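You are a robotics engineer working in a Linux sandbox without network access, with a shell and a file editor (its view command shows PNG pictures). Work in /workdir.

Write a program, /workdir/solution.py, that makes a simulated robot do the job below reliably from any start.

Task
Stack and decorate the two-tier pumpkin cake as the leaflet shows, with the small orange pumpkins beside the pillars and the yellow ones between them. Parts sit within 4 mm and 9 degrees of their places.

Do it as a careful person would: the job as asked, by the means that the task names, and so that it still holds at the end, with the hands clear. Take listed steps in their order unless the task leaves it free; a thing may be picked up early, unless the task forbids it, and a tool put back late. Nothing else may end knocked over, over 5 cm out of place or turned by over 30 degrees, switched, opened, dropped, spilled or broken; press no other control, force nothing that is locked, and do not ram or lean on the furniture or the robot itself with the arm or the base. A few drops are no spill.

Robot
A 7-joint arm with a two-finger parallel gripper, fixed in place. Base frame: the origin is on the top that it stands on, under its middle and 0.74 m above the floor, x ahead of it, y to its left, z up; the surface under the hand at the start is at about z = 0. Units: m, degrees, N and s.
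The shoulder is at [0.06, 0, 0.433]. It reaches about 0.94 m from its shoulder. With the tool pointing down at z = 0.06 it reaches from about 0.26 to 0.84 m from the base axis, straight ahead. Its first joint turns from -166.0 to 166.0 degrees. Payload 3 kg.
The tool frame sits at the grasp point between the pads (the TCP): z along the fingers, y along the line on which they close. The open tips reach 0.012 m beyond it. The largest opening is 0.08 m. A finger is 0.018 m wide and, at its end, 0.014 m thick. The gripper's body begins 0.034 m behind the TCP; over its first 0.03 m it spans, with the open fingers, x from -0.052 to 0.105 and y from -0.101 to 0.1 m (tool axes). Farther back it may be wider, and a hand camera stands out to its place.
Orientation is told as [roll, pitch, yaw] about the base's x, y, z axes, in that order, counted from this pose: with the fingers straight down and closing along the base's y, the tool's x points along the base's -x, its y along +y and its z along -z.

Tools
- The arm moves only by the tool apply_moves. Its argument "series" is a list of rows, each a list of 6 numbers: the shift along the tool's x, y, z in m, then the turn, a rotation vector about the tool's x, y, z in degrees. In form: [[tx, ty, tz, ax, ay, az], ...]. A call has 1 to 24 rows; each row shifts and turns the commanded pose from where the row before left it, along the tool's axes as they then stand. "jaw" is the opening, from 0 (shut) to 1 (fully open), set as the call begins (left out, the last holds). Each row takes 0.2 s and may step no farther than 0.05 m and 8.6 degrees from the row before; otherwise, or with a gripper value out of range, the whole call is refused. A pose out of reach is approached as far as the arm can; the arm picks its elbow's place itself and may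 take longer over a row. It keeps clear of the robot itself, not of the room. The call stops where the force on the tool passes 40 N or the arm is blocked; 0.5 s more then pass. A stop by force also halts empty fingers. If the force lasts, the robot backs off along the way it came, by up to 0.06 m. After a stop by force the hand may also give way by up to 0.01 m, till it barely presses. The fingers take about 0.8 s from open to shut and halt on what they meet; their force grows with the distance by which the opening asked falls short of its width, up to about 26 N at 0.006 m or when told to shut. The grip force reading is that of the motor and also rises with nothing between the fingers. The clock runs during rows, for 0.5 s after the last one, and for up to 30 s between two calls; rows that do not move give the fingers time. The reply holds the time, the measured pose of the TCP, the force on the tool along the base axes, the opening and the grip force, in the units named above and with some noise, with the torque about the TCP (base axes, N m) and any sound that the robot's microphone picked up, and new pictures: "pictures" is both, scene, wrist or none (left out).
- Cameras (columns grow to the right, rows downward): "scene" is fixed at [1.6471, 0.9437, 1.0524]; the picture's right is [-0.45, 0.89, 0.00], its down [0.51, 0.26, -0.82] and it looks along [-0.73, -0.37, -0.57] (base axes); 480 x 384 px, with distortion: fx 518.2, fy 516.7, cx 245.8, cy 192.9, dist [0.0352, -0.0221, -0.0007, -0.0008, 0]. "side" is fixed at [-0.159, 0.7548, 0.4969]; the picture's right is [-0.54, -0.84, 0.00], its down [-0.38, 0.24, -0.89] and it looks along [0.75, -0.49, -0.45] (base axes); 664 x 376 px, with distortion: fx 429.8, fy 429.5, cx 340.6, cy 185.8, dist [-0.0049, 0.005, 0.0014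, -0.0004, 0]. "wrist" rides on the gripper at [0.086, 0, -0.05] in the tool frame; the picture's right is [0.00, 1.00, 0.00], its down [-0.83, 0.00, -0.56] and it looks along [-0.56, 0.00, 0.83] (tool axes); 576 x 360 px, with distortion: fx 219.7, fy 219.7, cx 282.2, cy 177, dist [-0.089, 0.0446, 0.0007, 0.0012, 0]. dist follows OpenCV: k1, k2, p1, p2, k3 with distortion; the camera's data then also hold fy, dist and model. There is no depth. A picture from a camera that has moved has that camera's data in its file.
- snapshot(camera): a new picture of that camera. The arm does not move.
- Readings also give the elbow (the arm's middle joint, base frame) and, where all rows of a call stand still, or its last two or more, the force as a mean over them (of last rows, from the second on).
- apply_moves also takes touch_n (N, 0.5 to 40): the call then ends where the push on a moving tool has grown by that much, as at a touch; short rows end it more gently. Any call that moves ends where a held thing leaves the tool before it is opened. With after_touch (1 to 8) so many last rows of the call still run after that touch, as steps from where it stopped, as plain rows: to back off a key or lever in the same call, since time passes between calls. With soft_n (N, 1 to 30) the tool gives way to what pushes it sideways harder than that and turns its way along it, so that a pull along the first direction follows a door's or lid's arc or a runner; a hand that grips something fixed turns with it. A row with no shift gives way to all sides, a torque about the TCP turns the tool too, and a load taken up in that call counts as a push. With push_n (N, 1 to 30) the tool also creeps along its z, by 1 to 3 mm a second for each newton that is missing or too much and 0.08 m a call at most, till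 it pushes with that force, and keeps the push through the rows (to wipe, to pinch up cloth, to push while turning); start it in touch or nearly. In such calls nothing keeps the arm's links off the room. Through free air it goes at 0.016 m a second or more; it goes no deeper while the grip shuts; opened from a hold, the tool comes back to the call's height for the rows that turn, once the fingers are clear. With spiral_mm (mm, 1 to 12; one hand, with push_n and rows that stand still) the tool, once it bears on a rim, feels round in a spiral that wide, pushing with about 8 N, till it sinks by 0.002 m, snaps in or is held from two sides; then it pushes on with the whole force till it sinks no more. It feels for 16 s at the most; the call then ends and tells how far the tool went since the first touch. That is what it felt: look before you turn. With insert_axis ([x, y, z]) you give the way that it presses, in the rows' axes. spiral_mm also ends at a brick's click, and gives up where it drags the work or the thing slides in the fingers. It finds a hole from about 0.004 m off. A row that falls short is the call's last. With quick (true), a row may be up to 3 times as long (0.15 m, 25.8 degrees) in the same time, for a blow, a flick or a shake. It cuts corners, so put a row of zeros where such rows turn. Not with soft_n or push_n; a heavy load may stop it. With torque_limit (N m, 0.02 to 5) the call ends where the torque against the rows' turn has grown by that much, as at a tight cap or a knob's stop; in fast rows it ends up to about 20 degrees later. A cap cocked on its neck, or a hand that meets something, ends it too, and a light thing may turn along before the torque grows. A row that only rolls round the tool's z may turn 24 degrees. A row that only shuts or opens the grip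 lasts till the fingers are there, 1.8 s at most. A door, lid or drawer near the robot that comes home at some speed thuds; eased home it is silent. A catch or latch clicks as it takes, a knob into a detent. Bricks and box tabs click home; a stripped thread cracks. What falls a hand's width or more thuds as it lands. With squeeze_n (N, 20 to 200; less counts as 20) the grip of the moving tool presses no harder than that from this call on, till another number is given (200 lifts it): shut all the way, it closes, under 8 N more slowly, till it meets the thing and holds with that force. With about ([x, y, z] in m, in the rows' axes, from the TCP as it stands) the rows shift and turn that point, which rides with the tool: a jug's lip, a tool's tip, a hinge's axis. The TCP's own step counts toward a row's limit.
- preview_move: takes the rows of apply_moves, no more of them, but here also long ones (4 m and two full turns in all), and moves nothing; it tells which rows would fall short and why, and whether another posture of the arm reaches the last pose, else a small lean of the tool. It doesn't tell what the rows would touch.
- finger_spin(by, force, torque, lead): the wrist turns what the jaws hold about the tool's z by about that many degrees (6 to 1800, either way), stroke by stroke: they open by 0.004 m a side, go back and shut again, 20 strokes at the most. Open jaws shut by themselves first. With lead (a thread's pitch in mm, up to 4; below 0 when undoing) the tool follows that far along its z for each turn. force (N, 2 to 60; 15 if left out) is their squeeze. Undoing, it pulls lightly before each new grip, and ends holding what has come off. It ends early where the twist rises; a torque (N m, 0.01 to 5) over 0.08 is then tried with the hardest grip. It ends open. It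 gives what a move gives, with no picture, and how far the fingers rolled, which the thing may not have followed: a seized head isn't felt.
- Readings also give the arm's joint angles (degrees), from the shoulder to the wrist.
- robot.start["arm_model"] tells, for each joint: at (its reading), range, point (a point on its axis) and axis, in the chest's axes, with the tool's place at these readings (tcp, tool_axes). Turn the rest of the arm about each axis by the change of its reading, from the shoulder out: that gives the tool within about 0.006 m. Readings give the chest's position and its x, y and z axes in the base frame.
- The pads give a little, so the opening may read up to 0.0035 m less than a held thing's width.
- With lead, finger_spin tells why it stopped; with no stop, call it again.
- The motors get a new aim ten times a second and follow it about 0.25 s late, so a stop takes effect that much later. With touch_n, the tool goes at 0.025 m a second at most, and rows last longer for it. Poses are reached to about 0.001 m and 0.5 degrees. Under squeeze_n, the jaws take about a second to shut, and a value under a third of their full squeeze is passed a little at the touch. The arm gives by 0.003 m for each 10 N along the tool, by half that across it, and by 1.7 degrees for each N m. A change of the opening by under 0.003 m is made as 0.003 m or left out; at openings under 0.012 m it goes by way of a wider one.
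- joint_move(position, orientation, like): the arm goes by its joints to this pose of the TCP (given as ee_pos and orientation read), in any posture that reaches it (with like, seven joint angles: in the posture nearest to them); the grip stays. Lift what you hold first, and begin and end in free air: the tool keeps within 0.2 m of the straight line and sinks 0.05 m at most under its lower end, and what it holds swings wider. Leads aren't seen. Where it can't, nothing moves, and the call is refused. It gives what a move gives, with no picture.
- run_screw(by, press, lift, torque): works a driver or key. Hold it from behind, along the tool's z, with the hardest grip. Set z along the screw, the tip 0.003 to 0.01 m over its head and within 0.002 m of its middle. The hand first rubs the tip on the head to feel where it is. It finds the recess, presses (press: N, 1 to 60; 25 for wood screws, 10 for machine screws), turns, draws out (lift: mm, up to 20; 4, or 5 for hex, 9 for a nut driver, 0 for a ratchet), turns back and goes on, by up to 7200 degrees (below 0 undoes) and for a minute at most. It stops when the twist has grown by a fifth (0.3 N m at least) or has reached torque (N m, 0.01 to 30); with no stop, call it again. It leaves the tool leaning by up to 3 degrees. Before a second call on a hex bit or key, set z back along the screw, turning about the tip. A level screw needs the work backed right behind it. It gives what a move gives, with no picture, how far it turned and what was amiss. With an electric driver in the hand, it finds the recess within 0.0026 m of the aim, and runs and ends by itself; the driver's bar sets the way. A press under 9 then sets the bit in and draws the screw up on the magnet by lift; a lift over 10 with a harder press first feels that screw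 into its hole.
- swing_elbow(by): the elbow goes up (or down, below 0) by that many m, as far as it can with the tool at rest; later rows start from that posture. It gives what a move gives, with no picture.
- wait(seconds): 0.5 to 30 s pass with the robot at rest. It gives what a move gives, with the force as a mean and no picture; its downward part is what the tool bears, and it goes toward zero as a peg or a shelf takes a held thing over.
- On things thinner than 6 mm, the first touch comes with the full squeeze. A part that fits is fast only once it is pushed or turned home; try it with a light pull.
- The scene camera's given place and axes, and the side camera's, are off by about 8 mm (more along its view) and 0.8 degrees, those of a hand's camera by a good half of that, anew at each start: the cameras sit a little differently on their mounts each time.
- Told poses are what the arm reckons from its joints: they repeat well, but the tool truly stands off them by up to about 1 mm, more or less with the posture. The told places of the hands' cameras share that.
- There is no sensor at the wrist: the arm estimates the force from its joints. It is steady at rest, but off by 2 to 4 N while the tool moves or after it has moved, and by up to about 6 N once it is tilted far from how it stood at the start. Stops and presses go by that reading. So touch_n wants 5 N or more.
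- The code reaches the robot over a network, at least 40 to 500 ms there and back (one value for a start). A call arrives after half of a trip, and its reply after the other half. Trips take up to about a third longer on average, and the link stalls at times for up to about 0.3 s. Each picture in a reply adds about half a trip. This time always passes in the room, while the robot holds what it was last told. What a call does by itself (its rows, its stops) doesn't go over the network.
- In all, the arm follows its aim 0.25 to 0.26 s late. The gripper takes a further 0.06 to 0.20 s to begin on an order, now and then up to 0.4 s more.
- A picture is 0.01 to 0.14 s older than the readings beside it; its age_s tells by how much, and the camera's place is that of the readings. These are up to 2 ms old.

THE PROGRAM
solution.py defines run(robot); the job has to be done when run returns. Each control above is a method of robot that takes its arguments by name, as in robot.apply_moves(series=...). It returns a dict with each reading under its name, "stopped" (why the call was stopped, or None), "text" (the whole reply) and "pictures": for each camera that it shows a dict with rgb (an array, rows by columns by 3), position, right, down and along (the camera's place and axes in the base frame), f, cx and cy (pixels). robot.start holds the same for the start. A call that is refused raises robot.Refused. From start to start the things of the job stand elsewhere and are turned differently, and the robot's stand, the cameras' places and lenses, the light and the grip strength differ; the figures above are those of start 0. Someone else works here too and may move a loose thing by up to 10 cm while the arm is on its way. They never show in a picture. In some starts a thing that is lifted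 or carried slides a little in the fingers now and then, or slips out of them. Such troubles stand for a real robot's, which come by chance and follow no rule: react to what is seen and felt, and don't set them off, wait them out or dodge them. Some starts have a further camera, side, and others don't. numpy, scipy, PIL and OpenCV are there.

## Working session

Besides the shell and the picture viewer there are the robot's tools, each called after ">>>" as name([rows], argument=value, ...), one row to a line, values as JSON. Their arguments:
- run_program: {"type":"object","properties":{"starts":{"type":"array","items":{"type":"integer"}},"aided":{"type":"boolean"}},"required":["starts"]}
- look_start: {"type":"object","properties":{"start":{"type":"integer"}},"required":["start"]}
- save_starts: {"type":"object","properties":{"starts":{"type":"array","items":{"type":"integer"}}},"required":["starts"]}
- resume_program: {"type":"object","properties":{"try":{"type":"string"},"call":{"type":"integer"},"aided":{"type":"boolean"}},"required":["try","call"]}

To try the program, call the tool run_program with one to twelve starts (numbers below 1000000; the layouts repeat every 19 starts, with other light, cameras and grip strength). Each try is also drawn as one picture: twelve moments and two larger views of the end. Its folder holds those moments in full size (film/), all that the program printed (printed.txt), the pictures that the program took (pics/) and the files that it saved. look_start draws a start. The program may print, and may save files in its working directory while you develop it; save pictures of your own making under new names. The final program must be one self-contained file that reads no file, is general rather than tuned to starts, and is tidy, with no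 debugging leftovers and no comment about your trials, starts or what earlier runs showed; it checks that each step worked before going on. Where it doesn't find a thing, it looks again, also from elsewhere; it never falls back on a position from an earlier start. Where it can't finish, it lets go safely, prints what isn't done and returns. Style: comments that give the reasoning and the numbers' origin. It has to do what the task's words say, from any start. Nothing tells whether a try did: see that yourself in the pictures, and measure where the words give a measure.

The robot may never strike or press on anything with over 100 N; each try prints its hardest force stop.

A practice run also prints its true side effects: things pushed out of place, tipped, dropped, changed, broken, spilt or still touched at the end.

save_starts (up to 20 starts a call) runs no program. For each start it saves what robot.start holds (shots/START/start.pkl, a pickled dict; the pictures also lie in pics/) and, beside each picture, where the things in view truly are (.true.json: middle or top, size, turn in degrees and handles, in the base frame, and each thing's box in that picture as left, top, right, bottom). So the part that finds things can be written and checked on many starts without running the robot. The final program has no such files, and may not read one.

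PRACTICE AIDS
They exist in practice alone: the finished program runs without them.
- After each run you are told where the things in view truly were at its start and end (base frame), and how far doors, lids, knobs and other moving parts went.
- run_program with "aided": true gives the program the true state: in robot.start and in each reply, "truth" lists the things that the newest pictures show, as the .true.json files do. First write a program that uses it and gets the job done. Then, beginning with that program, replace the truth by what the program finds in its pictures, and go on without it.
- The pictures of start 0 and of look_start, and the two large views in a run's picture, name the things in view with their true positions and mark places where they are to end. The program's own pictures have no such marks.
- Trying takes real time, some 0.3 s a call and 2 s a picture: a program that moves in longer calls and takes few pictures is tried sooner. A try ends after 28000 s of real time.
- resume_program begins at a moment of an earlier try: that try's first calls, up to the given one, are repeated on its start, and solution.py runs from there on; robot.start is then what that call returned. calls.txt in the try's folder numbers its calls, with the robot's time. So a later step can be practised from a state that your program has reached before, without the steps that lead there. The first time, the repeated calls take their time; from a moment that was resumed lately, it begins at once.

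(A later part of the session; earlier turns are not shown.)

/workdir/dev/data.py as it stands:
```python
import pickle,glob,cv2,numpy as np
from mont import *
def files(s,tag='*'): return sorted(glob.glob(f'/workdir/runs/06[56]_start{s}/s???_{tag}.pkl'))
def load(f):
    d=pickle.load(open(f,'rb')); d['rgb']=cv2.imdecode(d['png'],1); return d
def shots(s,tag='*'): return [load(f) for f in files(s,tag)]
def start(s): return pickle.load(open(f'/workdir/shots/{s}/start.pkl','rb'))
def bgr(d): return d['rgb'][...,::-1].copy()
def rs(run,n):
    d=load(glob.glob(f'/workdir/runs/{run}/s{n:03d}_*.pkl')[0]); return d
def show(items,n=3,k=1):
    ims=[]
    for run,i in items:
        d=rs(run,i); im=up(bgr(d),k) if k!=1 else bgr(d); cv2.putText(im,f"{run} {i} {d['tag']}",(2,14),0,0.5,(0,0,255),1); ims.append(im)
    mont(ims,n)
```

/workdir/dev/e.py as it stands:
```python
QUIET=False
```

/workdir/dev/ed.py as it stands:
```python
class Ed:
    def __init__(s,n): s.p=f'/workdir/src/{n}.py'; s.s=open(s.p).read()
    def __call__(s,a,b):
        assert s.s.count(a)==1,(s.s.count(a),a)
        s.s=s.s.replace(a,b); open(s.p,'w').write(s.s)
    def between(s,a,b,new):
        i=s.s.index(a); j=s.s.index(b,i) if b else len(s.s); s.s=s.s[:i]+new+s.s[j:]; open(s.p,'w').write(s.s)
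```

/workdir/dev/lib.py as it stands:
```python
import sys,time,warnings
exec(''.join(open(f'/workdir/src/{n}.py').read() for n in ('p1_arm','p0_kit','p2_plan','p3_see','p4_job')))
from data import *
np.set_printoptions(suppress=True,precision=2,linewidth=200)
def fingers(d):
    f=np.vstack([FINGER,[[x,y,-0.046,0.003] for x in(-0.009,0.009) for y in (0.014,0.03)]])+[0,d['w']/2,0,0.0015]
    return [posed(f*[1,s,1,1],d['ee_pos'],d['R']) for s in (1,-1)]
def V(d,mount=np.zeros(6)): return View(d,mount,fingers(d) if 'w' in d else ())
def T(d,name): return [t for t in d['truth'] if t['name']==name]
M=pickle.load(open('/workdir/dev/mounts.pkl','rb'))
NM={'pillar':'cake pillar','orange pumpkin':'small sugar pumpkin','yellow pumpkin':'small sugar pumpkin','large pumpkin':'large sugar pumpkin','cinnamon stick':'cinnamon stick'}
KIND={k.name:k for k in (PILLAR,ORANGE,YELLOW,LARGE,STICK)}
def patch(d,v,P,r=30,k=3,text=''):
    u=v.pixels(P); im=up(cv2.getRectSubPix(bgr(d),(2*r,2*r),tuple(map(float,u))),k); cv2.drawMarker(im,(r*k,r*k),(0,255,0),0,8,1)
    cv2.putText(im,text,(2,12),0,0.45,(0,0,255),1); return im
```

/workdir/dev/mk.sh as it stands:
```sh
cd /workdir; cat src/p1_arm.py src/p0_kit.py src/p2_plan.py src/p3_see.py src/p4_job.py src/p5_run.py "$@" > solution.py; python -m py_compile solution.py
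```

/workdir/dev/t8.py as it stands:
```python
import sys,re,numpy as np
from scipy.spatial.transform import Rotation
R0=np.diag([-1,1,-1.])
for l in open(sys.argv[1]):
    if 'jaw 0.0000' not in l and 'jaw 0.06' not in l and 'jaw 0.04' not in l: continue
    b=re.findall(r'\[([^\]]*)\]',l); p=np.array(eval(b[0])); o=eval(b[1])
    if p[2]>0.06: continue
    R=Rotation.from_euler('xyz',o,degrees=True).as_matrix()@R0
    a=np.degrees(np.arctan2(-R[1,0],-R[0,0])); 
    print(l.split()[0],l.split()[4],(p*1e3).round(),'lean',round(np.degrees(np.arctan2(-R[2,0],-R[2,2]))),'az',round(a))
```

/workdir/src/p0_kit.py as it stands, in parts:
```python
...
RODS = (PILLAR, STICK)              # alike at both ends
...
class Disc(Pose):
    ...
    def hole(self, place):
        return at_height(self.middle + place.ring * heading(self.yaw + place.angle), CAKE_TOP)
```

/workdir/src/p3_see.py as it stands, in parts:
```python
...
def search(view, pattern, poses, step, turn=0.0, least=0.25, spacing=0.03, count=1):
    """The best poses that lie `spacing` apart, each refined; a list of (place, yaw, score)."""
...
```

>>> run_program(starts=[310,311,312,313,314,315,316,317,318,319,320,321], aided=true)

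```text
start 310: the program ran to its end; ended at 721 s after 498 calls; force stops 0; side effects: none; picture: runs/220_start310/film.png
truly, at the start (base frame, m): cake pillar middle [0.676, 0.378, 0.07], turned -177.0 degrees; cake pillar middle [0.741, 0.381, 0.07], turned -177.0 degrees; cake pillar middle [0.805, 0.385, 0.07], turned -177.0 degrees; small sugar pumpkin middle [0.255, 0.394, 0.036], turned -174.0 degrees; small sugar pumpkin middle [0.19, 0.387, 0.036], turned -174.0 degrees; small sugar pumpkin middle [0.197, 0.322, 0.036], turned -174.0 degrees; small sugar pumpkin middle [0.262, 0.33, 0.036], turned -174.0 degrees; small sugar pumpkin middle [0.126, 0.38, 0.036], turned -174.0 degrees; small sugar pumpkin middle [0.133, 0.315, 0.036], turned -174.0 degrees; small cake tier middle [0.749, 0.232, 0.073], turned -177.0 degrees; large sugar pumpkin middle [0.248, 0.232, 0.041], turned -174.0 degrees; cinnamon stick middle [0.163, 0.223, 0.032], turned -174.0 degrees; decoration board middle [0.203, 0.278, 0.017], turned -174.0 degrees
truly, at the end (base frame, m): cake pillar middle [0.505, 0.277, 0.07], turned -111.0 degrees; cake pillar middle [0.426, 0.277, 0.07], turned -108.0 degrees; cake pillar middle [0.466, 0.21, 0.07], turned -105.0 degrees; small sugar pumpkin middle [0.535, 0.296, 0.08], turned 105.0 degrees; small sugar pumpkin middle [0.465, 0.337, 0.08], turned -164.0 degrees; small sugar pumpkin middle [0.465, 0.175, 0.08], turned -8.0 degrees; small sugar pumpkin middle [0.395, 0.214, 0.08], turned 142.0 degrees; small sugar pumpkin middle [0.395, 0.295, 0.08], turned -142.0 degrees; small sugar pumpkin middle [0.535, 0.215, 0.08], turned 53.0 degrees; small cake tier middle [0.465, 0.255, 0.148], turned -60.0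 degrees; large sugar pumpkin middle [0.464, 0.255, 0.188], turned 122.0 degrees; cinnamon stick middle [0.464, 0.254, 0.221], turned 126.0 degrees; large cake tier middle [0.465, 0.255, 0.039], turned 180.0 degrees; cake leaflet middle [0.462, -0.028, 0.133], turned 179.0 degrees; tier board middle [0.747, 0.266, 0.026], turned -177.0 degrees; decoration board middle [0.203, 0.278, 0.017], turned -174.0 degrees

start 311: the program ran to its end; ended at 767 s after 500 calls; force stops 0; side effects: none; picture: runs/220_start311/film.png
truly, at the start (base frame, m): cake pillar middle [0.664, 0.368, 0.07], turned -169.0 degrees; cake pillar middle [0.728, 0.381, 0.07], turned -169.0 degrees; cake pillar middle [0.791, 0.394, 0.07], turned -169.0 degrees; small sugar pumpkin middle [0.207, 0.406, 0.036], turned -164.0 degrees; small sugar pumpkin middle [0.145, 0.388, 0.036], turned -164.0 degrees; small sugar pumpkin middle [0.163, 0.326, 0.036], turned -164.0 degrees; small sugar pumpkin middle [0.226, 0.344, 0.036], turned -164.0 degrees; small sugar pumpkin middle [0.083, 0.37, 0.036], turned -164.0 degrees; small sugar pumpkin middle [0.101, 0.307, 0.036], turned -164.0 degrees; small cake tier middle [0.757, 0.234, 0.073], turned -169.0 degrees; large sugar pumpkin middle [0.228, 0.246, 0.041], turned -164.0 degrees; cinnamon stick middle [0.147, 0.222, 0.032], turned -164.0 degrees; cake leaflet middle [0.436, -0.031, 0.133], turned -174.0 degrees; large cake tier middle [0.465, 0.255, 0.039], turned -180.0 degrees
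truly, at the end (base frame, m): cake pillar middle [0.426, 0.278, 0.07], turned -37.0 degrees; cake pillar middle [0.465, 0.21, 0.07], turned -127.0 degrees; cake pillar middle [0.504, 0.277, 0.07], turned -109.0 degrees; small sugar pumpkin middle [0.395, 0.296, 0.08], turned -149.0 degrees; small sugar pumpkin middle [0.395, 0.215, 0.08], turned 151.0 degrees; small sugar pumpkin middle [0.535, 0.295, 0.08], turned 146.0 degrees; small sugar pumpkin middle [0.535, 0.215, 0.08], turned 136.0 degrees; small sugar pumpkin middle [0.465, 0.174, 0.08], turned 31.0 degrees; small sugar pumpkin middle [0.465, 0.336, 0.08], turned 160.0 degrees; small cake tier middle [0.464, 0.256, 0.148], turned -60.0 degrees; large sugar pumpkin middle [0.464, 0.256, 0.188], turned 116.0 degrees; cinnamon stick middle [0.465, 0.256, 0.221], turned -140.0 degrees; large cake tier middle [0.465, 0.255, 0.039], turned -180.0 degrees; cake leaflet middle [0.436, -0.031, 0.133], turned -174.0 degrees; tier board middle [0.75, 0.268, 0.026], turned -169.0 degrees; decoration board middle [0.176, 0.283, 0.017], turned -164.0 degrees

start 312: the program ran to its end; ended at 797 s after 508 calls; force stops 0; side effects: none; picture: runs/220_start312/film.png
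truly, at the start (base frame, m): cake pillar middle [0.686, 0.39, 0.07], turned 174.0 degrees; cake pillar middle [0.75, 0.383, 0.07], turned 174.0 degrees; cake pillar middle [0.815, 0.376, 0.07], turned 174.0 degrees; small sugar pumpkin middle [0.258, 0.399, 0.036], turned 172.0 degrees; small sugar pumpkin middle [0.194, 0.408, 0.036], turned 172.0 degrees; small sugar pumpkin middle [0.185, 0.343, 0.036], turned 172.0 degrees; small sugar pumpkin middle [0.249, 0.334, 0.036], turned 172.0 degrees; small sugar pumpkin middle [0.13, 0.416, 0.036], turned 172.0 degrees; small sugar pumpkin middle [0.121, 0.352, 0.036], turned 172.0 degrees; small cake tier middle [0.734, 0.234, 0.073], turned 174.0 degrees; large sugar pumpkin middle [0.212, 0.244, 0.041], turned 172.0 degrees; cinnamon stick middle [0.128, 0.255, 0.032], turned 172.0 degrees; decoration board middle [0.179, 0.299, 0.017], turned 172.0 degrees; large cake tier middle [0.465, 0.255, 0.039], turned -180.0 degrees
truly, at the end (base frame, m): cake pillar middle [0.426, 0.278, 0.07], turned -122.0 degrees; cake pillar middle [0.465, 0.21, 0.07], turned -112.0 degrees; cake pillar middle [0.504, 0.278, 0.07], turned -105.0 degrees; small sugar pumpkin middle [0.395, 0.295, 0.08], turned 174.0 degrees; small sugar pumpkin middle [0.395, 0.215, 0.08], turned 142.0 degrees; small sugar pumpkin middle [0.535, 0.296, 0.08], turned 135.0 degrees; small sugar pumpkin middle [0.535, 0.214, 0.08], turned 104.0 degrees; small sugar pumpkin middle [0.465, 0.174, 0.08], turned 7.0 degrees; small sugar pumpkin middle [0.465, 0.336, 0.08], turned -158.0 degrees; small cake tier middle [0.464, 0.255, 0.148], turned -60.0 degrees; large sugar pumpkin middle [0.464, 0.254, 0.188], turned 92.0 degrees; cinnamon stick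 middle [0.464, 0.253, 0.221], turned 128.0 degrees; large cake tier middle [0.465, 0.255, 0.039], turned 180.0 degrees; cake leaflet middle [0.448, -0.025, 0.133], turned 177.0 degrees; tier board middle [0.738, 0.269, 0.026], turned 174.0 degrees; decoration board middle [0.179, 0.299, 0.017], turned 172.0 degrees

start 313: the program ran to its end; ended at 728 s after 494 calls; force stops 0; side effects: none; picture: runs/220_start313/film.png
truly, at the start (base frame, m): cake pillar middle [0.726, -0.248, 0.07], turned 131.0 degrees; cake pillar middle [0.77, -0.297, 0.07], turned 131.0 degrees; cake pillar middle [0.813, -0.346, 0.07], turned 131.0 degrees; small sugar pumpkin middle [0.419, 0.075, 0.036], turned 138.0 degrees; small sugar pumpkin middle [0.371, 0.119, 0.036], turned 138.0 degrees; small sugar pumpkin middle [0.327, 0.071, 0.036], turned 138.0 degrees; small sugar pumpkin middle [0.375, 0.027, 0.036], turned 138.0 degrees; small sugar pumpkin middle [0.323, 0.163, 0.036], turned 138.0 degrees; small sugar pumpkin middle [0.279, 0.115, 0.036], turned 138.0 degrees; small cake tier middle [0.657, -0.396, 0.073], turned 131.0 degrees; large sugar pumpkin middle [0.293, -0.026, 0.041], turned 138.0 degrees; cinnamon stick middle [0.23, 0.031, 0.032], turned 138.0 degrees; large cake tier middle [0.474, -0.184, 0.039], turned 135.0 degrees; decoration board middle [0.297, 0.038, 0.017], turned 138.0 degrees
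truly, at the end (base frame, m): cake pillar middle [0.517, -0.196, 0.07], turned -124.0 degrees; cake pillar middle [0.462, -0.14, 0.07], turned -166.0 degrees; cake pillar middle [0.442, -0.215, 0.07], turned -156.0 degrees; small sugar pumpkin middle [0.552, -0.204, 0.08], turned 103.0 degrees; small sugar pumpkin middle [0.531, -0.126, 0.08], turned 122.0 degrees; small sugar pumpkin middle [0.417, -0.241, 0.08], turned -62.0 degrees; small sugar pumpkin middle [0.396, -0.162, 0.08], turned 92.0 degrees; small sugar pumpkin middle [0.453, -0.106, 0.08], turned 113.0 degrees; small sugar pumpkin middle [0.494, -0.262, 0.08], turned 87.0 degrees; small cake tier middle [0.473, -0.183, 0.148], turned -105.0 degrees; large sugar pumpkin middle [0.473, -0.183, 0.188], turned 178.0 degrees; cinnamon stick middle [0.472, -0.183, 0.221], turned 166.0 degrees; large cake tier middle [0.474, -0.184, 0.039], turned 135.0 degrees; cake leaflet middle [0.262, -0.368, 0.133], turned 142.0 degrees; tier board middle [0.683, -0.373, 0.026], turned 131.0 degrees; decoration board middle [0.297, 0.038, 0.017], turned 138.0 degrees

start 314: the program ran to its end; ended at 783 s after 503 calls; force stops 0; side effects: none; picture: runs/220_start314/film.png
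truly, at the start (base frame, m): cake pillar middle [0.707, 0.389, 0.07], turned 168.0 degrees; cake pillar middle [0.77, 0.376, 0.07], turned 168.0 degrees; cake pillar middle [0.834, 0.363, 0.07], turned 168.0 degrees; small sugar pumpkin middle [0.231, 0.419, 0.036], turned -170.0 degrees; small sugar pumpkin middle [0.167, 0.407, 0.036], turned -170.0 degrees; small sugar pumpkin middle [0.178, 0.343, 0.036], turned -170.0 degrees; small sugar pumpkin middle [0.242, 0.355, 0.036], turned -170.0 degrees; small sugar pumpkin middle [0.103, 0.396, 0.036], turned -170.0 degrees; small sugar pumpkin middle [0.114, 0.332, 0.036], turned -170.0 degrees; small cake tier middle [0.74, 0.229, 0.073], turned 168.0 degrees; large sugar pumpkin middle [0.234, 0.257, 0.041], turned -170.0 degrees; cinnamon stick middle [0.15, 0.242, 0.032], turned -170.0 degrees; cake leaflet middle [0.445, -0.028, 0.133], turned -178.0 degrees; large cake tier middle [0.465, 0.255, 0.039], turned -180.0 degrees
truly, at the end (base frame, m): cake pillar middle [0.426, 0.277, 0.07], turned -122.0 degrees; cake pillar middle [0.465, 0.21, 0.07], turned -112.0 degrees; cake pillar middle [0.504, 0.278, 0.07], turned -128.0 degrees; small sugar pumpkin middle [0.395, 0.296, 0.08], turned -155.0 degrees; small sugar pumpkin middle [0.536, 0.214, 0.08], turned 129.0 degrees; small sugar pumpkin middle [0.535, 0.295, 0.08], turned 139.0 degrees; small sugar pumpkin middle [0.395, 0.215, 0.08], turned 159.0 degrees; small sugar pumpkin middle [0.465, 0.174, 0.08], turned 24.0 degrees; small sugar pumpkin middle [0.465, 0.336, 0.08], turned -128.0 degrees; small cake tier middle [0.464, 0.255, 0.148], turned -60.0 degrees; large sugar pumpkin middle [0.464, 0.255, 0.188], turned 156.0 degrees; cinnamon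 stick middle [0.464, 0.256, 0.221], turned 134.0 degrees; large cake tier middle [0.465, 0.255, 0.039], turned 180.0 degrees; cake leaflet middle [0.445, -0.028, 0.133], turned -178.0 degrees; tier board middle [0.748, 0.263, 0.026], turned 169.0 degrees; decoration board middle [0.186, 0.299, 0.017], turned -170.0 degrees

start 315: the program ran to its end; ended at 662 s after 500 calls; force stops 0; side effects: none; picture: runs/220_start315/film.png
truly, at the start (base frame, m): cake pillar middle [0.687, 0.38, 0.07], turned -169.0 degrees; cake pillar middle [0.751, 0.393, 0.07], turned -169.0 degrees; cake pillar middle [0.814, 0.406, 0.07], turned -169.0 degrees; small sugar pumpkin middle [0.223, 0.401, 0.036], turned -174.0 degrees; small sugar pumpkin middle [0.158, 0.394, 0.036], turned -174.0 degrees; small sugar pumpkin middle [0.165, 0.329, 0.036], turned -174.0 degrees; small sugar pumpkin middle [0.23, 0.336, 0.036], turned -174.0 degrees; small sugar pumpkin middle [0.093, 0.387, 0.036], turned -174.0 degrees; small sugar pumpkin middle [0.1, 0.322, 0.036], turned -174.0 degrees; small cake tier middle [0.781, 0.246, 0.073], turned -169.0 degrees; large sugar pumpkin middle [0.215, 0.239, 0.041], turned -174.0 degrees; cinnamon stick middle [0.13, 0.23, 0.032], turned -174.0 degrees; large cake tier middle [0.465, 0.255, 0.039], turned -180.0 degrees; cake leaflet middle [0.449, -0.026, 0.133], turned 178.0 degrees; tier board middle [0.774, 0.281, 0.026], turned -169.0 degrees
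truly, at the end (base frame, m): cake pillar middle [0.426, 0.278, 0.07], turned -72.0 degrees; cake pillar middle [0.466, 0.211, 0.07], turned -116.0 degrees; cake pillar middle [0.504, 0.278, 0.07], turned -123.0 degrees; small sugar pumpkin middle [0.395, 0.296, 0.08], turned -142.0 degrees; small sugar pumpkin middle [0.395, 0.215, 0.08], turned 142.0 degrees; small sugar pumpkin middle [0.535, 0.296, 0.08], turned 153.0 degrees; small sugar pumpkin middle [0.535, 0.214, 0.08], turned 125.0 degrees; small sugar pumpkin middle [0.465, 0.174, 0.08], turned 40.0 degrees; small sugar pumpkin middle [0.464, 0.336, 0.08], turned 135.0 degrees; small cake tier middle [0.465, 0.256, 0.148], turned -59.0 degrees; large sugar pumpkin middle [0.465, 0.256, 0.188], turned 106.0 degrees; cinnamon stick middle [0.465, 0.257, 0.221], turned -172.0 degrees; large cake tier middle [0.465, 0.255, 0.039], turned -180.0 degrees; cake leaflet middle [0.449, -0.026, 0.133], turned 178.0 degrees; decoration board middle [0.17, 0.285, 0.017], turned -174.0 degrees; tier board middle [0.774, 0.281, 0.026], turned -169.0 degrees

start 316: the program ran to its end; ended at 692 s after 499 calls; force stops 0; side effects: none; picture: runs/220_start316/film.png
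truly, at the start (base frame, m): cake pillar middle [0.702, 0.316, 0.07], turned 179.0 degrees; cake pillar middle [0.767, 0.315, 0.07], turned 179.0 degrees; cake pillar middle [0.832, 0.315, 0.07], turned 179.0 degrees; small sugar pumpkin middle [0.264, 0.366, 0.036], turned -178.0 degrees; small sugar pumpkin middle [0.199, 0.364, 0.036], turned -178.0 degrees; small sugar pumpkin middle [0.202, 0.299, 0.036], turned -178.0 degrees; small sugar pumpkin middle [0.267, 0.302, 0.036], turned -178.0 degrees; small sugar pumpkin middle [0.134, 0.362, 0.036], turned -178.0 degrees; small sugar pumpkin middle [0.137, 0.297, 0.036], turned -178.0 degrees; small cake tier middle [0.766, 0.165, 0.073], turned 179.0 degrees; large sugar pumpkin middle [0.245, 0.206, 0.041], turned -178.0 degrees; cinnamon stick middle [0.16, 0.203, 0.032], turned -178.0 degrees; cake leaflet middle [0.483, -0.079, 0.133], turned 178.0 degrees; large cake tier middle [0.465, 0.205, 0.039], turned -180.0 degrees; tier board middle [0.766, 0.2, 0.026], turned 179.0 degrees
truly, at the end (base frame, m): cake pillar middle [0.465, 0.16, 0.07], turned -141.0 degrees; cake pillar middle [0.504, 0.228, 0.07], turned -116.0 degrees; cake pillar middle [0.426, 0.228, 0.07], turned -75.0 degrees; small sugar pumpkin middle [0.464, 0.124, 0.08], turned 43.0 degrees; small sugar pumpkin middle [0.536, 0.165, 0.08], turned 92.0 degrees; small sugar pumpkin middle [0.395, 0.245, 0.08], turned -103.0 degrees; small sugar pumpkin middle [0.465, 0.287, 0.08], turned -167.0 degrees; small sugar pumpkin middle [0.535, 0.245, 0.08], turned 173.0 degrees; small sugar pumpkin middle [0.395, 0.165, 0.08], turned 92.0 degrees; small cake tier middle [0.464, 0.206, 0.148], turned -60.0 degrees; large sugar pumpkin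 middle [0.464, 0.205, 0.188], turned 107.0 degrees; cinnamon stick middle [0.464, 0.205, 0.221], turned 147.0 degrees; large cake tier middle [0.465, 0.205, 0.039], turned 180.0 degrees; cake leaflet middle [0.483, -0.079, 0.133], turned 178.0 degrees; tier board middle [0.766, 0.2, 0.026], turned 179.0 degrees; decoration board middle [0.204, 0.254, 0.017], turned -178.0 degrees

start 317: the program ran to its end; ended at 647 s after 496 calls; force stops 0; side effects: none; picture: runs/220_start317/film.png
truly, at the start (base frame, m): cake pillar middle [0.664, 0.392, 0.07], turned 176.0 degrees; cake pillar middle [0.728, 0.387, 0.07], turned 176.0 degrees; cake pillar middle [0.793, 0.382, 0.07], turned 176.0 degrees; small sugar pumpkin middle [0.259, 0.391, 0.036], turned 175.0 degrees; small sugar pumpkin middle [0.194, 0.396, 0.036], turned 175.0 degrees; small sugar pumpkin middle [0.189, 0.331, 0.036], turned 175.0 degrees; small sugar pumpkin middle [0.253, 0.326, 0.036], turned 175.0 degrees; small sugar pumpkin middle [0.129, 0.402, 0.036], turned 175.0 degrees; small sugar pumpkin middle [0.124, 0.337, 0.036], turned 175.0 degrees; small cake tier middle [0.717, 0.237, 0.073], turned 176.0 degrees; large sugar pumpkin middle [0.221, 0.233, 0.041], turned 175.0 degrees; cinnamon stick middle [0.136, 0.24, 0.032], turned 175.0 degrees; cake leaflet middle [0.473, -0.028, 0.133], turned 180.0 degrees; large cake tier middle [0.465, 0.255, 0.039], turned -180.0 degrees; decoration board middle [0.185, 0.287, 0.017], turned 175.0 degrees
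truly, at the end (base frame, m): cake pillar middle [0.427, 0.277, 0.07], turned -73.0 degrees; cake pillar middle [0.466, 0.21, 0.07], turned -138.0 degrees; cake pillar middle [0.504, 0.278, 0.07], turned -125.0 degrees; small sugar pumpkin middle [0.395, 0.295, 0.08], turned 176.0 degrees; small sugar pumpkin middle [0.395, 0.215, 0.08], turned 153.0 degrees; small sugar pumpkin middle [0.535, 0.295, 0.08], turned 154.0 degrees; small sugar pumpkin middle [0.535, 0.215, 0.08], turned 116.0 degrees; small sugar pumpkin middle [0.465, 0.174, 0.08], turned 19.0 degrees; small sugar pumpkin middle [0.465, 0.335, 0.08], turned -139.0 degrees; small cake tier middle [0.465, 0.254, 0.148], turned -60.0 degrees; large sugar pumpkin middle [0.465, 0.255, 0.188], turned 96.0 degrees; cinnamon stick middle [0.465, 0.254, 0.221], turned -155.0 degrees; large cake tier middle [0.465, 0.255, 0.039], turned -180.0 degrees; cake leaflet middle [0.473, -0.028, 0.133], turned 180.0 degrees; tier board middle [0.719, 0.272, 0.026], turned 176.0 degrees; decoration board middle [0.185, 0.287, 0.017], turned 175.0 degrees

start 318: the program ran to its end; ended at 700 s after 505 calls; force stops 0; side effects: none; picture: runs/220_start318/film.png
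truly, at the start (base frame, m): cake pillar middle [0.699, 0.346, 0.07], turned -156.0 degrees; cake pillar middle [0.758, 0.373, 0.07], turned -156.0 degrees; cake pillar middle [0.817, 0.4, 0.07], turned -156.0 degrees; small sugar pumpkin middle [0.231, 0.382, 0.036], turned -179.0 degrees; small sugar pumpkin middle [0.166, 0.38, 0.036], turned -179.0 degrees; small sugar pumpkin middle [0.167, 0.315, 0.036], turned -179.0 degrees; small sugar pumpkin middle [0.232, 0.317, 0.036], turned -179.0 degrees; small sugar pumpkin middle [0.101, 0.379, 0.036], turned -179.0 degrees; small sugar pumpkin middle [0.102, 0.314, 0.036], turned -179.0 degrees; small cake tier middle [0.82, 0.237, 0.073], turned -156.0 degrees; large sugar pumpkin middle [0.208, 0.221, 0.041], turned -179.0 degrees; cinnamon stick middle [0.123, 0.22, 0.032], turned -179.0 degrees; large cake tier middle [0.465, 0.255, 0.039], turned -180.0 degrees; cake leaflet middle [0.456, -0.033, 0.133], turned 177.0 degrees; tier board middle [0.806, 0.269, 0.026], turned -156.0 degrees; decoration board middle [0.168, 0.27, 0.017], turned -179.0 degrees
truly, at the end (base frame, m): cake pillar middle [0.504, 0.277, 0.07], turned -46.0 degrees; cake pillar middle [0.426, 0.277, 0.07], turned -91.0 degrees; cake pillar middle [0.466, 0.21, 0.07], turned -111.0 degrees; small sugar pumpkin middle [0.535, 0.295, 0.08], turned 142.0 degrees; small sugar pumpkin middle [0.464, 0.336, 0.08], turned -178.0 degrees; small sugar pumpkin middle [0.465, 0.174, 0.08], turned -14.0 degrees; small sugar pumpkin middle [0.395, 0.214, 0.08], turned 151.0 degrees; small sugar pumpkin middle [0.395, 0.296, 0.08], turned -150.0 degrees; small sugar pumpkin middle [0.535, 0.214, 0.08], turned 47.0 degrees; small cake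 tier middle [0.465, 0.255, 0.148], turned -60.0 degrees; large sugar pumpkin middle [0.464, 0.255, 0.188], turned 106.0 degrees; cinnamon stick middle [0.465, 0.255, 0.221], turned -169.0 degrees; large cake tier middle [0.465, 0.255, 0.039], turned -180.0 degrees; cake leaflet middle [0.456, -0.033, 0.133], turned 177.0 degrees; decoration board middle [0.168, 0.27, 0.017], turned -179.0 degrees; tier board middle [0.806, 0.269, 0.026], turned -156.0 degrees

start 319: the program ran to its end; ended at 691 s after 517 calls; force stops 0; side effects: none; picture: runs/220_start319/film.png
truly, at the start (base frame, m): cake pillar middle [0.698, 0.315, 0.07], turned -166.0 degrees; cake pillar middle [0.762, 0.331, 0.07], turned -166.0 degrees; cake pillar middle [0.825, 0.347, 0.07], turned -166.0 degrees; small sugar pumpkin middle [0.254, 0.372, 0.036], turned -178.0 degrees; small sugar pumpkin middle [0.189, 0.37, 0.036], turned -178.0 degrees; small sugar pumpkin middle [0.191, 0.305, 0.036], turned -178.0 degrees; small sugar pumpkin middle [0.256, 0.307, 0.036], turned -178.0 degrees; small sugar pumpkin middle [0.124, 0.368, 0.036], turned -178.0 degrees; small sugar pumpkin middle [0.126, 0.303, 0.036], turned -178.0 degrees; small cake tier middle [0.798, 0.186, 0.073], turned -166.0 degrees; large sugar pumpkin middle [0.234, 0.212, 0.041], turned -178.0 degrees; cinnamon stick middle [0.149, 0.209, 0.032], turned -178.0 degrees; large cake tier middle [0.465, 0.205, 0.039], turned -180.0 degrees; decoration board middle [0.193, 0.26, 0.017], turned -178.0 degrees; cake leaflet middle [0.435, -0.077, 0.133], turned 178.0 degrees; tier board middle [0.79, 0.22, 0.026], turned -166.0 degrees
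truly, at the end (base frame, m): cake pillar middle [0.465, 0.16, 0.07], turned -43.0 degrees; cake pillar middle [0.504, 0.228, 0.07], turned -124.0 degrees; cake pillar middle [0.426, 0.227, 0.07], turned -50.0 degrees; small sugar pumpkin middle [0.465, 0.124, 0.08], turned 39.0 degrees; small sugar pumpkin middle [0.535, 0.165, 0.08], turned 93.0 degrees; small sugar pumpkin middle [0.395, 0.246, 0.08], turned 167.0 degrees; small sugar pumpkin middle [0.465, 0.286, 0.08], turned -168.0 degrees; small sugar pumpkin middle [0.535, 0.245, 0.08], turned 141.0 degrees; small sugar pumpkin middle [0.395, 0.165, 0.08], turned 90.0 degrees; small cake tier middle [0.464, 0.205, 0.148], turned -61.0 degrees; large sugar pumpkin middle [0.464, 0.205, 0.188], turned 107.0 degrees; cinnamon stick middle [0.464, 0.206, 0.221], turned 121.0 degrees; large cake tier middle [0.465, 0.205, 0.039], turned -180.0 degrees; cake leaflet middle [0.435, -0.077, 0.133], turned 178.0 degrees; decoration board middle [0.193, 0.26, 0.017], turned -178.0 degrees; tier board middle [0.79, 0.22, 0.026], turned -166.0 degrees

start 320: the program ran to its end; ended at 1118 s after 599 calls; force stops 0; side effects: none; picture: runs/220_start320/film.png
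truly, at the start (base frame, m): cake pillar middle [0.676, 0.384, 0.07], turned -175.0 degrees; cake pillar middle [0.741, 0.389, 0.07], turned -175.0 degrees; cake pillar middle [0.806, 0.394, 0.07], turned -175.0 degrees; small sugar pumpkin middle [0.264, 0.368, 0.036], turned -177.0 degrees; small sugar pumpkin middle [0.199, 0.364, 0.036], turned -177.0 degrees; small sugar pumpkin middle [0.203, 0.299, 0.036], turned -177.0 degrees; small sugar pumpkin middle [0.268, 0.303, 0.036], turned -177.0 degrees; small sugar pumpkin middle [0.135, 0.361, 0.036], turned -177.0 degrees; small sugar pumpkin middle [0.138, 0.296, 0.036], turned -177.0 degrees; small cake tier middle [0.753, 0.24, 0.073], turned -175.0 degrees; large sugar pumpkin middle [0.247, 0.207, 0.041], turned -177.0 degrees; cinnamon stick middle [0.162, 0.202, 0.032], turned -177.0 degrees; decoration board middle [0.205, 0.255, 0.017], turned -177.0 degrees; large cake tier middle [0.465, 0.255, 0.039], turned -180.0 degrees
truly, at the end (base frame, m): cake pillar middle [0.465, 0.21, 0.07], turned -55.0 degrees; cake pillar middle [0.504, 0.277, 0.07], turned -129.0 degrees; cake pillar middle [0.426, 0.278, 0.07], turned -54.0 degrees; small sugar pumpkin middle [0.465, 0.174, 0.08], turned 38.0 degrees; small sugar pumpkin middle [0.535, 0.215, 0.08], turned -119.0 degrees; small sugar pumpkin middle [0.395, 0.296, 0.08], turned -102.0 degrees; small sugar pumpkin middle [0.465, 0.337, 0.08], turned -132.0 degrees; small sugar pumpkin middle [0.535, 0.295, 0.08], turned 174.0 degrees; small sugar pumpkin middle [0.395, 0.215, 0.08], turned 90.0 degrees; small cake tier middle [0.464, 0.256, 0.148], turned -60.0 degrees; large sugar pumpkin middle [0.465, 0.255, 0.188], turned 120.0 degrees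; cinnamon stick middle [0.464, 0.255, 0.221], turned 137.0 degrees; large cake tier middle [0.465, 0.255, 0.039], turned -180.0 degrees; cake leaflet middle [0.437, -0.025, 0.133], turned 178.0 degrees; tier board middle [0.75, 0.274, 0.026], turned -175.0 degrees; decoration board middle [0.205, 0.255, 0.017], turned -177.0 degrees
TROUBLE come_over the yellow pumpkin is not in the fingers
TROUBLE pick_up the yellow pumpkin could not be taken the right way round
TROUBLE pick_up the yellow pumpkin could not be taken the right way round

start 321: the program ran to its end; ended at 940 s after 544 calls; force stops 0; side effects: none; picture: runs/220_start321/film.png
truly, at the start (base frame, m): cake pillar middle [0.708, 0.326, 0.07], turned -165.0 degrees; cake pillar middle [0.771, 0.343, 0.07], turned -165.0 degrees; cake pillar middle [0.833, 0.36, 0.07], turned -165.0 degrees; small sugar pumpkin middle [0.266, 0.336, 0.036], turned 179.0 degrees; small sugar pumpkin middle [0.201, 0.338, 0.036], turned 179.0 degrees; small sugar pumpkin middle [0.2, 0.273, 0.036], turned 179.0 degrees; small sugar pumpkin middle [0.265, 0.271, 0.036], turned 179.0 degrees; small sugar pumpkin middle [0.136, 0.339, 0.036], turned 179.0 degrees; small sugar pumpkin middle [0.135, 0.274, 0.036], turned 179.0 degrees; small cake tier middle [0.81, 0.198, 0.073], turned -165.0 degrees; large sugar pumpkin middle [0.238, 0.177, 0.041], turned 179.0 degrees; cinnamon stick middle [0.153, 0.179, 0.032], turned 179.0 degrees; cake leaflet middle [0.417, -0.075, 0.133], turned -175.0 degrees; large cake tier middle [0.465, 0.205, 0.039], turned 180.0 degrees
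truly, at the end (base frame, m): cake pillar middle [0.504, 0.227, 0.07], turned -69.0 degrees; cake pillar middle [0.426, 0.227, 0.07], turned -96.0 degrees; cake pillar middle [0.465, 0.159, 0.07], turned -115.0 degrees; small sugar pumpkin middle [0.535, 0.246, 0.08], turned 152.0 degrees; small sugar pumpkin middle [0.465, 0.285, 0.08], turned -166.0 degrees; small sugar pumpkin middle [0.465, 0.124, 0.08], turned 31.0 degrees; small sugar pumpkin middle [0.395, 0.164, 0.08], turned 104.0 degrees; small sugar pumpkin middle [0.395, 0.245, 0.08], turned 149.0 degrees; small sugar pumpkin middle [0.536, 0.165, 0.08], turned 156.0 degrees; small cake tier middle [0.465, 0.205, 0.148], turned -59.0 degrees; large sugar pumpkin middle [0.464, 0.204, 0.188], turned 149.0 degrees; cinnamon stick middle [0.464, 0.204, 0.221], turned 138.0 degrees; large cake tier middle [0.465, 0.205, 0.039], turned -180.0 degrees; cake leaflet middle [0.417, -0.075, 0.133], turned -175.0 degrees; decoration board middle [0.199, 0.228, 0.017], turned 179.0 degrees; tier board middle [0.801, 0.232, 0.026], turned -165.0 degrees
TROUBLE come_over the hole was not found
```

```bash
cd /workdir; grep -n "TROUBLE\|find_fallen\|pick_up\|MISS\|TIGHT\|CHANGE\|STOP" runs/220_start*/log.txt | cut -c10-210; grep -B4 -A10 "hole was not found" runs/220_start321/log.txt | cut -c1-170; python3 dev/t8.py runs/220_start320/all.txt | grep -A8 -B1 "^2[6-9][0-9]\|^3[0-9][0-9]" | grep -v "0.04" | head -20
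```

```text
start319/log.txt:47:  666 c495 enters MISS
start319/log.txt:48:  673 c502 enters MISS
start320/log.txt:24:  438 c247    STOP joint_move the held thing left the tool; the commanded pose is now the measured o [-2.2, 1.0, -2.1]
start320/log.txt:25:  439 c247 TROUBLE in come_over the yellow pumpkin is not in the fingers pic 25
start320/log.txt:28:  461 c255 find_fallen yellow pumpkin (array([320.5, 323.8,  12.6]), 'err', array([0.5, 1.2, 0.4]), 'tilt', 91, 90, 'share', np.float64(0.96))
start320/log.txt:30:  524 c282 TROUBLE in pick_up the yellow pumpkin could not be taken the right way round pic 29
start320/log.txt:33:  548 c290 find_fallen yellow pumpkin (array([245.5, 358.7,  25.1]), 'err', array([ 0.5,  0.3, -0.1]), 'tilt', 89, 90, 'share', np.float64(0.92))
start320/log.txt:35:  600 c314 TROUBLE in pick_up the yellow pumpkin could not be taken the right way round pic 33
start320/log.txt:38:  624 c323 find_fallen yellow pumpkin (array([209.8, 325.5,  22. ]), 'err', array([ 0.2,  0.5, -0. ]), 'tilt', 65, 66, 'share', np.float64(0.94))
start320/log.txt:39:  648 c332 pick_up 0.0245 -34 [-17.6   4.8  29. ]
start320/log.txt:41:  702 c363 enters MISS
start321/log.txt:30:  566 c327 TROUBLE in come_over the hole was not found pic 35
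  484 c275 pick yellow pumpkin 0.0244 [ 54.  25.  -3. 153. -43.  16. -11.]
  494 c282 come_over (array([-0.8,  1.1,  1.1]), 0) slid [ 0.2 -0.8 -0.3] [0. 0. 0.]
  524 c301 set_in [0.3 0.7] [0.058, 0.102] 0
  539 c309 pick yellow pumpkin 0.0244 [ 68.  23.   6. 158.  40.  20.   4.]
  566 c327 TROUBLE in come_over the hole was not found pic 35
  566 c327 back_off 
  578 c335 overview [463.6 208.4   0. ] [403.9  23.    0. ] [103, 131]
  584 c340 locate_cake [464.9 203.2   0. ] 30.1
  617 c363 look_at_boards [] 2 True pics 40
  630 c373 come_over (array([-0.2,  2. ,  0.6]), 0) slid [-1.4 -1.2  1.2] [0. 0. 0.]
  660 c392 set_in [0.9 2.2] [0.058, 0.102] 0
  664 c394 locate_cake [465.  203.1   0. ] 150.2
  673 c397 measure_tier [0.  0.3 0. ] 105.1 ([0.81, 0.198, 0.073], -165.0, 0)
  698 c408 measure_tier [-6.3 -6.   0. ] 105.1 ([0.804, 0.192, 0.073], -165.0, 0)
  752 c436 sandwich_force 0.0475 0.0477 2.9
243 0.0000 [199. 364.  46.] lean -15 az 90
262 0.0000 [328. 329.  16.] lean 6 az 4
297 0.0000 [245. 349.  25.] lean 0 az 86
330 0.0000 [205. 335.  29.] lean 30 az -69
386 0.0000 [268. 302.  46.] lean -15 az 15
421 0.0000 [136. 296.  46.] lean -15 az 120
532 0.0000 [246. 207.  52.] lean -25 az 45
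569 0.0000 [165. 202.  44.] lean -40 az 6
```

```bash
cd /workdir; head -8 runs/220_start321/log.txt | cut -c1-170; grep -n "locate_cake\|set_in" runs/220_start321/log.txt | cut -c1-120; ls runs/220_start321/s03*; cd dev; python3 - <<'EOF'
from lib import *
for i in range(32,36):
    d=rs('220_start321',i); print(i,d['tag'],d['held'] and (d['held'][1]*1e3,d['held'][2]*57.3))
show([('220_start321',i) for i in (32,33,34,35)],2)
EOF
```

```text
    0 c0 glance Disc(middle=array([0.5, 0.2, 0. ]), yaw=0.0) Pose(middle=array([0.4, 0. , 0. ]), yaw=np.float64(-83.51475051147088))
    4 c2 overview [467.5 203.8   0. ] [404.2  22.9   0. ] [89, 108]
   24 c10 calibrate [ 0.3  1.5 -3.  -0.5  1.   5.2] [464.9 203.6   0. ] 29.8
   35 c14 look_at_boards [] 11 True pics 7
   50 c22 pick pillar 0.0155 [27. 44. -0. 96. -7. 25. 18.]
   62 c29 come_over (array([-2. , -0.5,  0.4]), 0) slid [0.8 0.7 0.2] [0. 0. 0.]
   98 c47 set_in [0.  2.1] [0.012, 0.127] 0
  114 c55 pick pillar 0.015 [ 24.  58.  -1.  69.  18.  45. -63.]
7:   98 c47 set_in [0.  2.1] [0.012, 0.127] 0
10:  167 c85 set_in [1.  0.8] [0.012, 0.127] 0
13:  234 c121 set_in [0.2 0.4] [0.012, 0.127] 0
16:  294 c158 set_in [-0.2  2.2] [0.058, 0.102] 0
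19:  352 c193 set_in [0.1 0.7] [0.058, 0.102] 0
22:  409 c229 set_in [0.3 1.4] [0.058, 0.102] 0
25:  469 c267 set_in [-0.2  0.4] [0.058, 0.102] 0
28:  524 c301 set_in [0.3 0.7] [0.058, 0.102] 0
33:  584 c340 locate_cake [464.9 203.2   0. ] 30.1
36:  660 c392 set_in [0.9 2.2] [0.058, 0.102] 0
37:  664 c394 locate_cake [465.  203.1   0. ] 150.2
49:  877 c505 set_in [-1.   1.9] [0.161, 0.215] 0
52:  940 c544 set_in [-1.   0.9] [0.201, 0.241] 0
runs/220_start321/s030_setin.pkl
runs/220_start321/s031_pick.pkl
runs/220_start321/s032_sightheldpart.pkl
runs/220_start321/s033_sightheldpart.pkl
runs/220_start321/s034_sightheldpart.pkl
runs/220_start321/s035_sightheldpart.pkl
runs/220_start321/s036_overview.pkl
runs/220_start321/s037_locatecake.pkl
runs/220_start321/s038_lookatboards.pkl
runs/220_start321/s039_lookatboards.pkl
32 sightheldpart (array([-11.99,   0.  ,  29.67]), array([ 21.46,   0.  , -53.13]))
33 sightheldpart (array([-12.58,  -0.69,  26.47]), array([ 27.69,   0.2 , -50.17]))
34 sightheldpart (array([-12.23,  -0.86,  30.05]), array([ 21.46,   0.  , -53.13]))
35 sightheldpart (array([-12.84,  -1.2 ,  26.75]), array([ 27.11,   0.32, -50.48]))
```

View /workdir/dev/a.png

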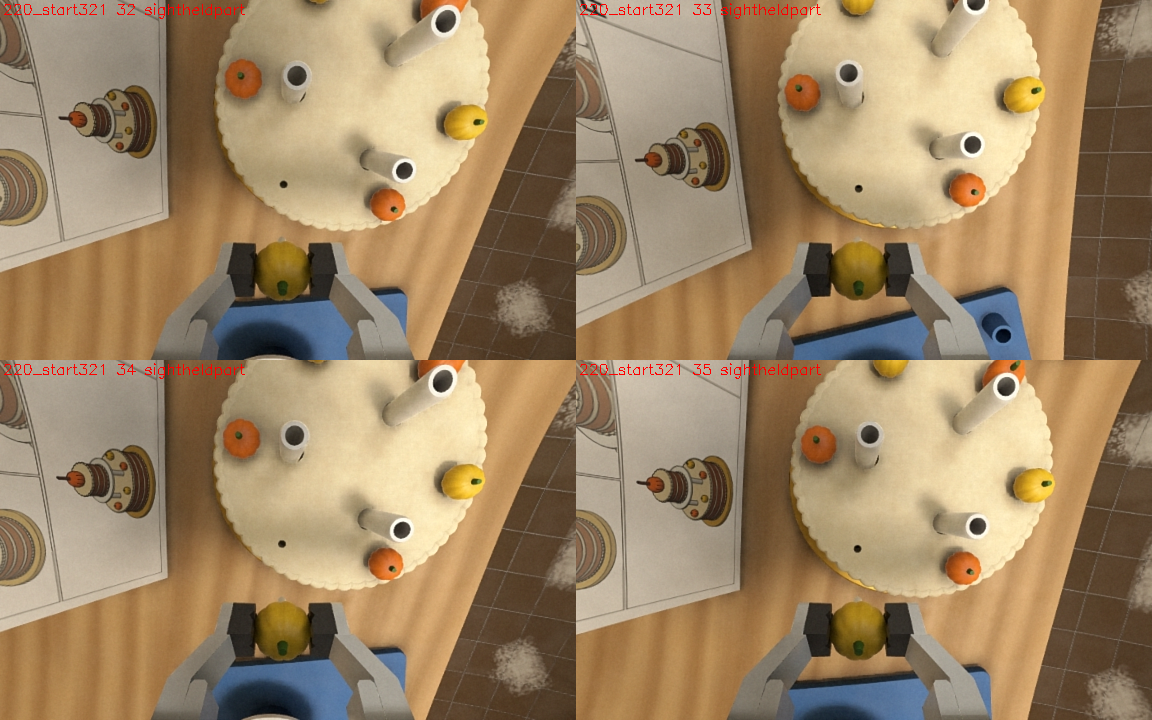

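```bash
cd /workdir; python3 - <<'EOF'
import glob,re
n=0
for f in sorted(glob.glob('runs/*/log.txt')):
    r=int(f[5:8])
    if r<188: continue
    kind=None;fallen=False
    for l in open(f):
        m=re.search(r' pick (\w+)',l)
        if m: kind=m.group(1); fallen=False
        m=re.search(r'find_fallen (\w+)',l)
        if m: kind=m.group(1); fallen=True
        m=re.search(r'come_over \(array\(\[(.*?)\]\), (\d+)\) slid \[(.*?)\] \[(.*?)\]',l)
        if m:
            n+=1
            ax=[float(x) for x in m.group(4).split()]; t=int(m.group(2))
            if max(map(abs,ax))>0.01 or t>2: print(f[5:17],kind,'F'*fallen,'truetilt',t,'slid',m.group(3),'ax',ax)
print(n)
EOF
```

```text
189_start201 yellow  truetilt 4 slid  1.7  0.5 -1.6 ax [0.0, 0.0, 0.0]
189_start206 pillar  truetilt 7 slid -8.6  1.  21.2 ax [6.8, -0.5, -1.4]
189_start206 pillar  truetilt 7 slid -10.6   1.   25.3 ax [6.8, -0.5, -1.4]
189_start206 pillar F truetilt 180 slid 0. 0. 0. ax [0.0, 0.0, 0.0]
190_start211 large  truetilt 4 slid  5.5 -1.  -0.9 ax [0.0, 0.0, 0.0]
198_start223 pillar  truetilt 3 slid  5.  -1.  -1.8 ax [0.0, 0.0, 0.0]
198_start223 pillar  truetilt 3 slid  2.1 -1.   0.3 ax [0.0, 0.0, 0.0]
198_start223 pillar F truetilt 180 slid 0. 0. 0. ax [0.0, 0.0, 0.0]
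198_start232 pillar  truetilt 6 slid 11.3 -1.1  0.2 ax [-4.9, 1.0, 2.6]
198_start232 pillar  truetilt 8 slid 11.3 -1.1  0.2 ax [-4.9, 1.0, 2.6]
201_start233 pillar  truetilt 5 slid  5.3  0.1 -1.9 ax [-5.3, -0.1, 1.7]
202_start233 large F truetilt 3 slid -1.2 -1.   0.8 ax [4.0, 0.2, -3.2]
204_start249 yellow  truetilt 3 slid  0.9 -0.2 -0.8 ax [0.0, 0.0, 0.0]
205_start256 yellow  truetilt 6 slid  1.8  2.6 -1.8 ax [0.0, 0.0, 0.0]
205_start258 large  truetilt 3 slid 5.1 1.2 0.2 ax [0.0, 0.0, 0.0]
211_start300 cinnamon  truetilt 3 slid 0. 0. 0. ax [0.0, 0.0, 0.0]
211_start305 pillar  truetilt 7 slid 13.1 -0.4 -5.  ax [-6.4, -0.2, 2.1]
216_start300 pillar F truetilt 4 slid 0. 0. 0. ax [0.0, 0.0, 0.0]
216_start300 pillar F truetilt 4 slid 0. 0. 0. ax [0.0, 0.0, 0.0]
218_start298 large F truetilt 9 slid -4.  -0.   4.3 ax [6.5, -0.3, -6.1]
220_start319 cinnamon  truetilt 3 slid 0. 0. 0. ax [0.0, 0.0, 0.0]
220_start320 large  truetilt 3 slid  1.2 -1.7 -1.  ax [0.0, 0.0, 0.0]
1313
```

```bash
cd /workdir/dev; python3 - <<'EOF'
from ed import *
e=Ed('p5_run')
e("""            # The lean is measured to 2.5 degrees only, and a pillar that is set by that much binds in its hole.
""","""            # A rod's lean is measured to 2.5 degrees only, a pumpkin's to 7; set by a false lean, it binds in its hole.
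""")
e("np.cos(np.radians(4)) else seen","np.cos(np.radians(4 if kind in RODS else 8)) else seen")
EOF
cd ..; awk 'length>120{print FILENAME": "FNR}' src/*.py; sh dev/mk.sh dev/debug.py dev/e.py
```

```text
(no output)
```

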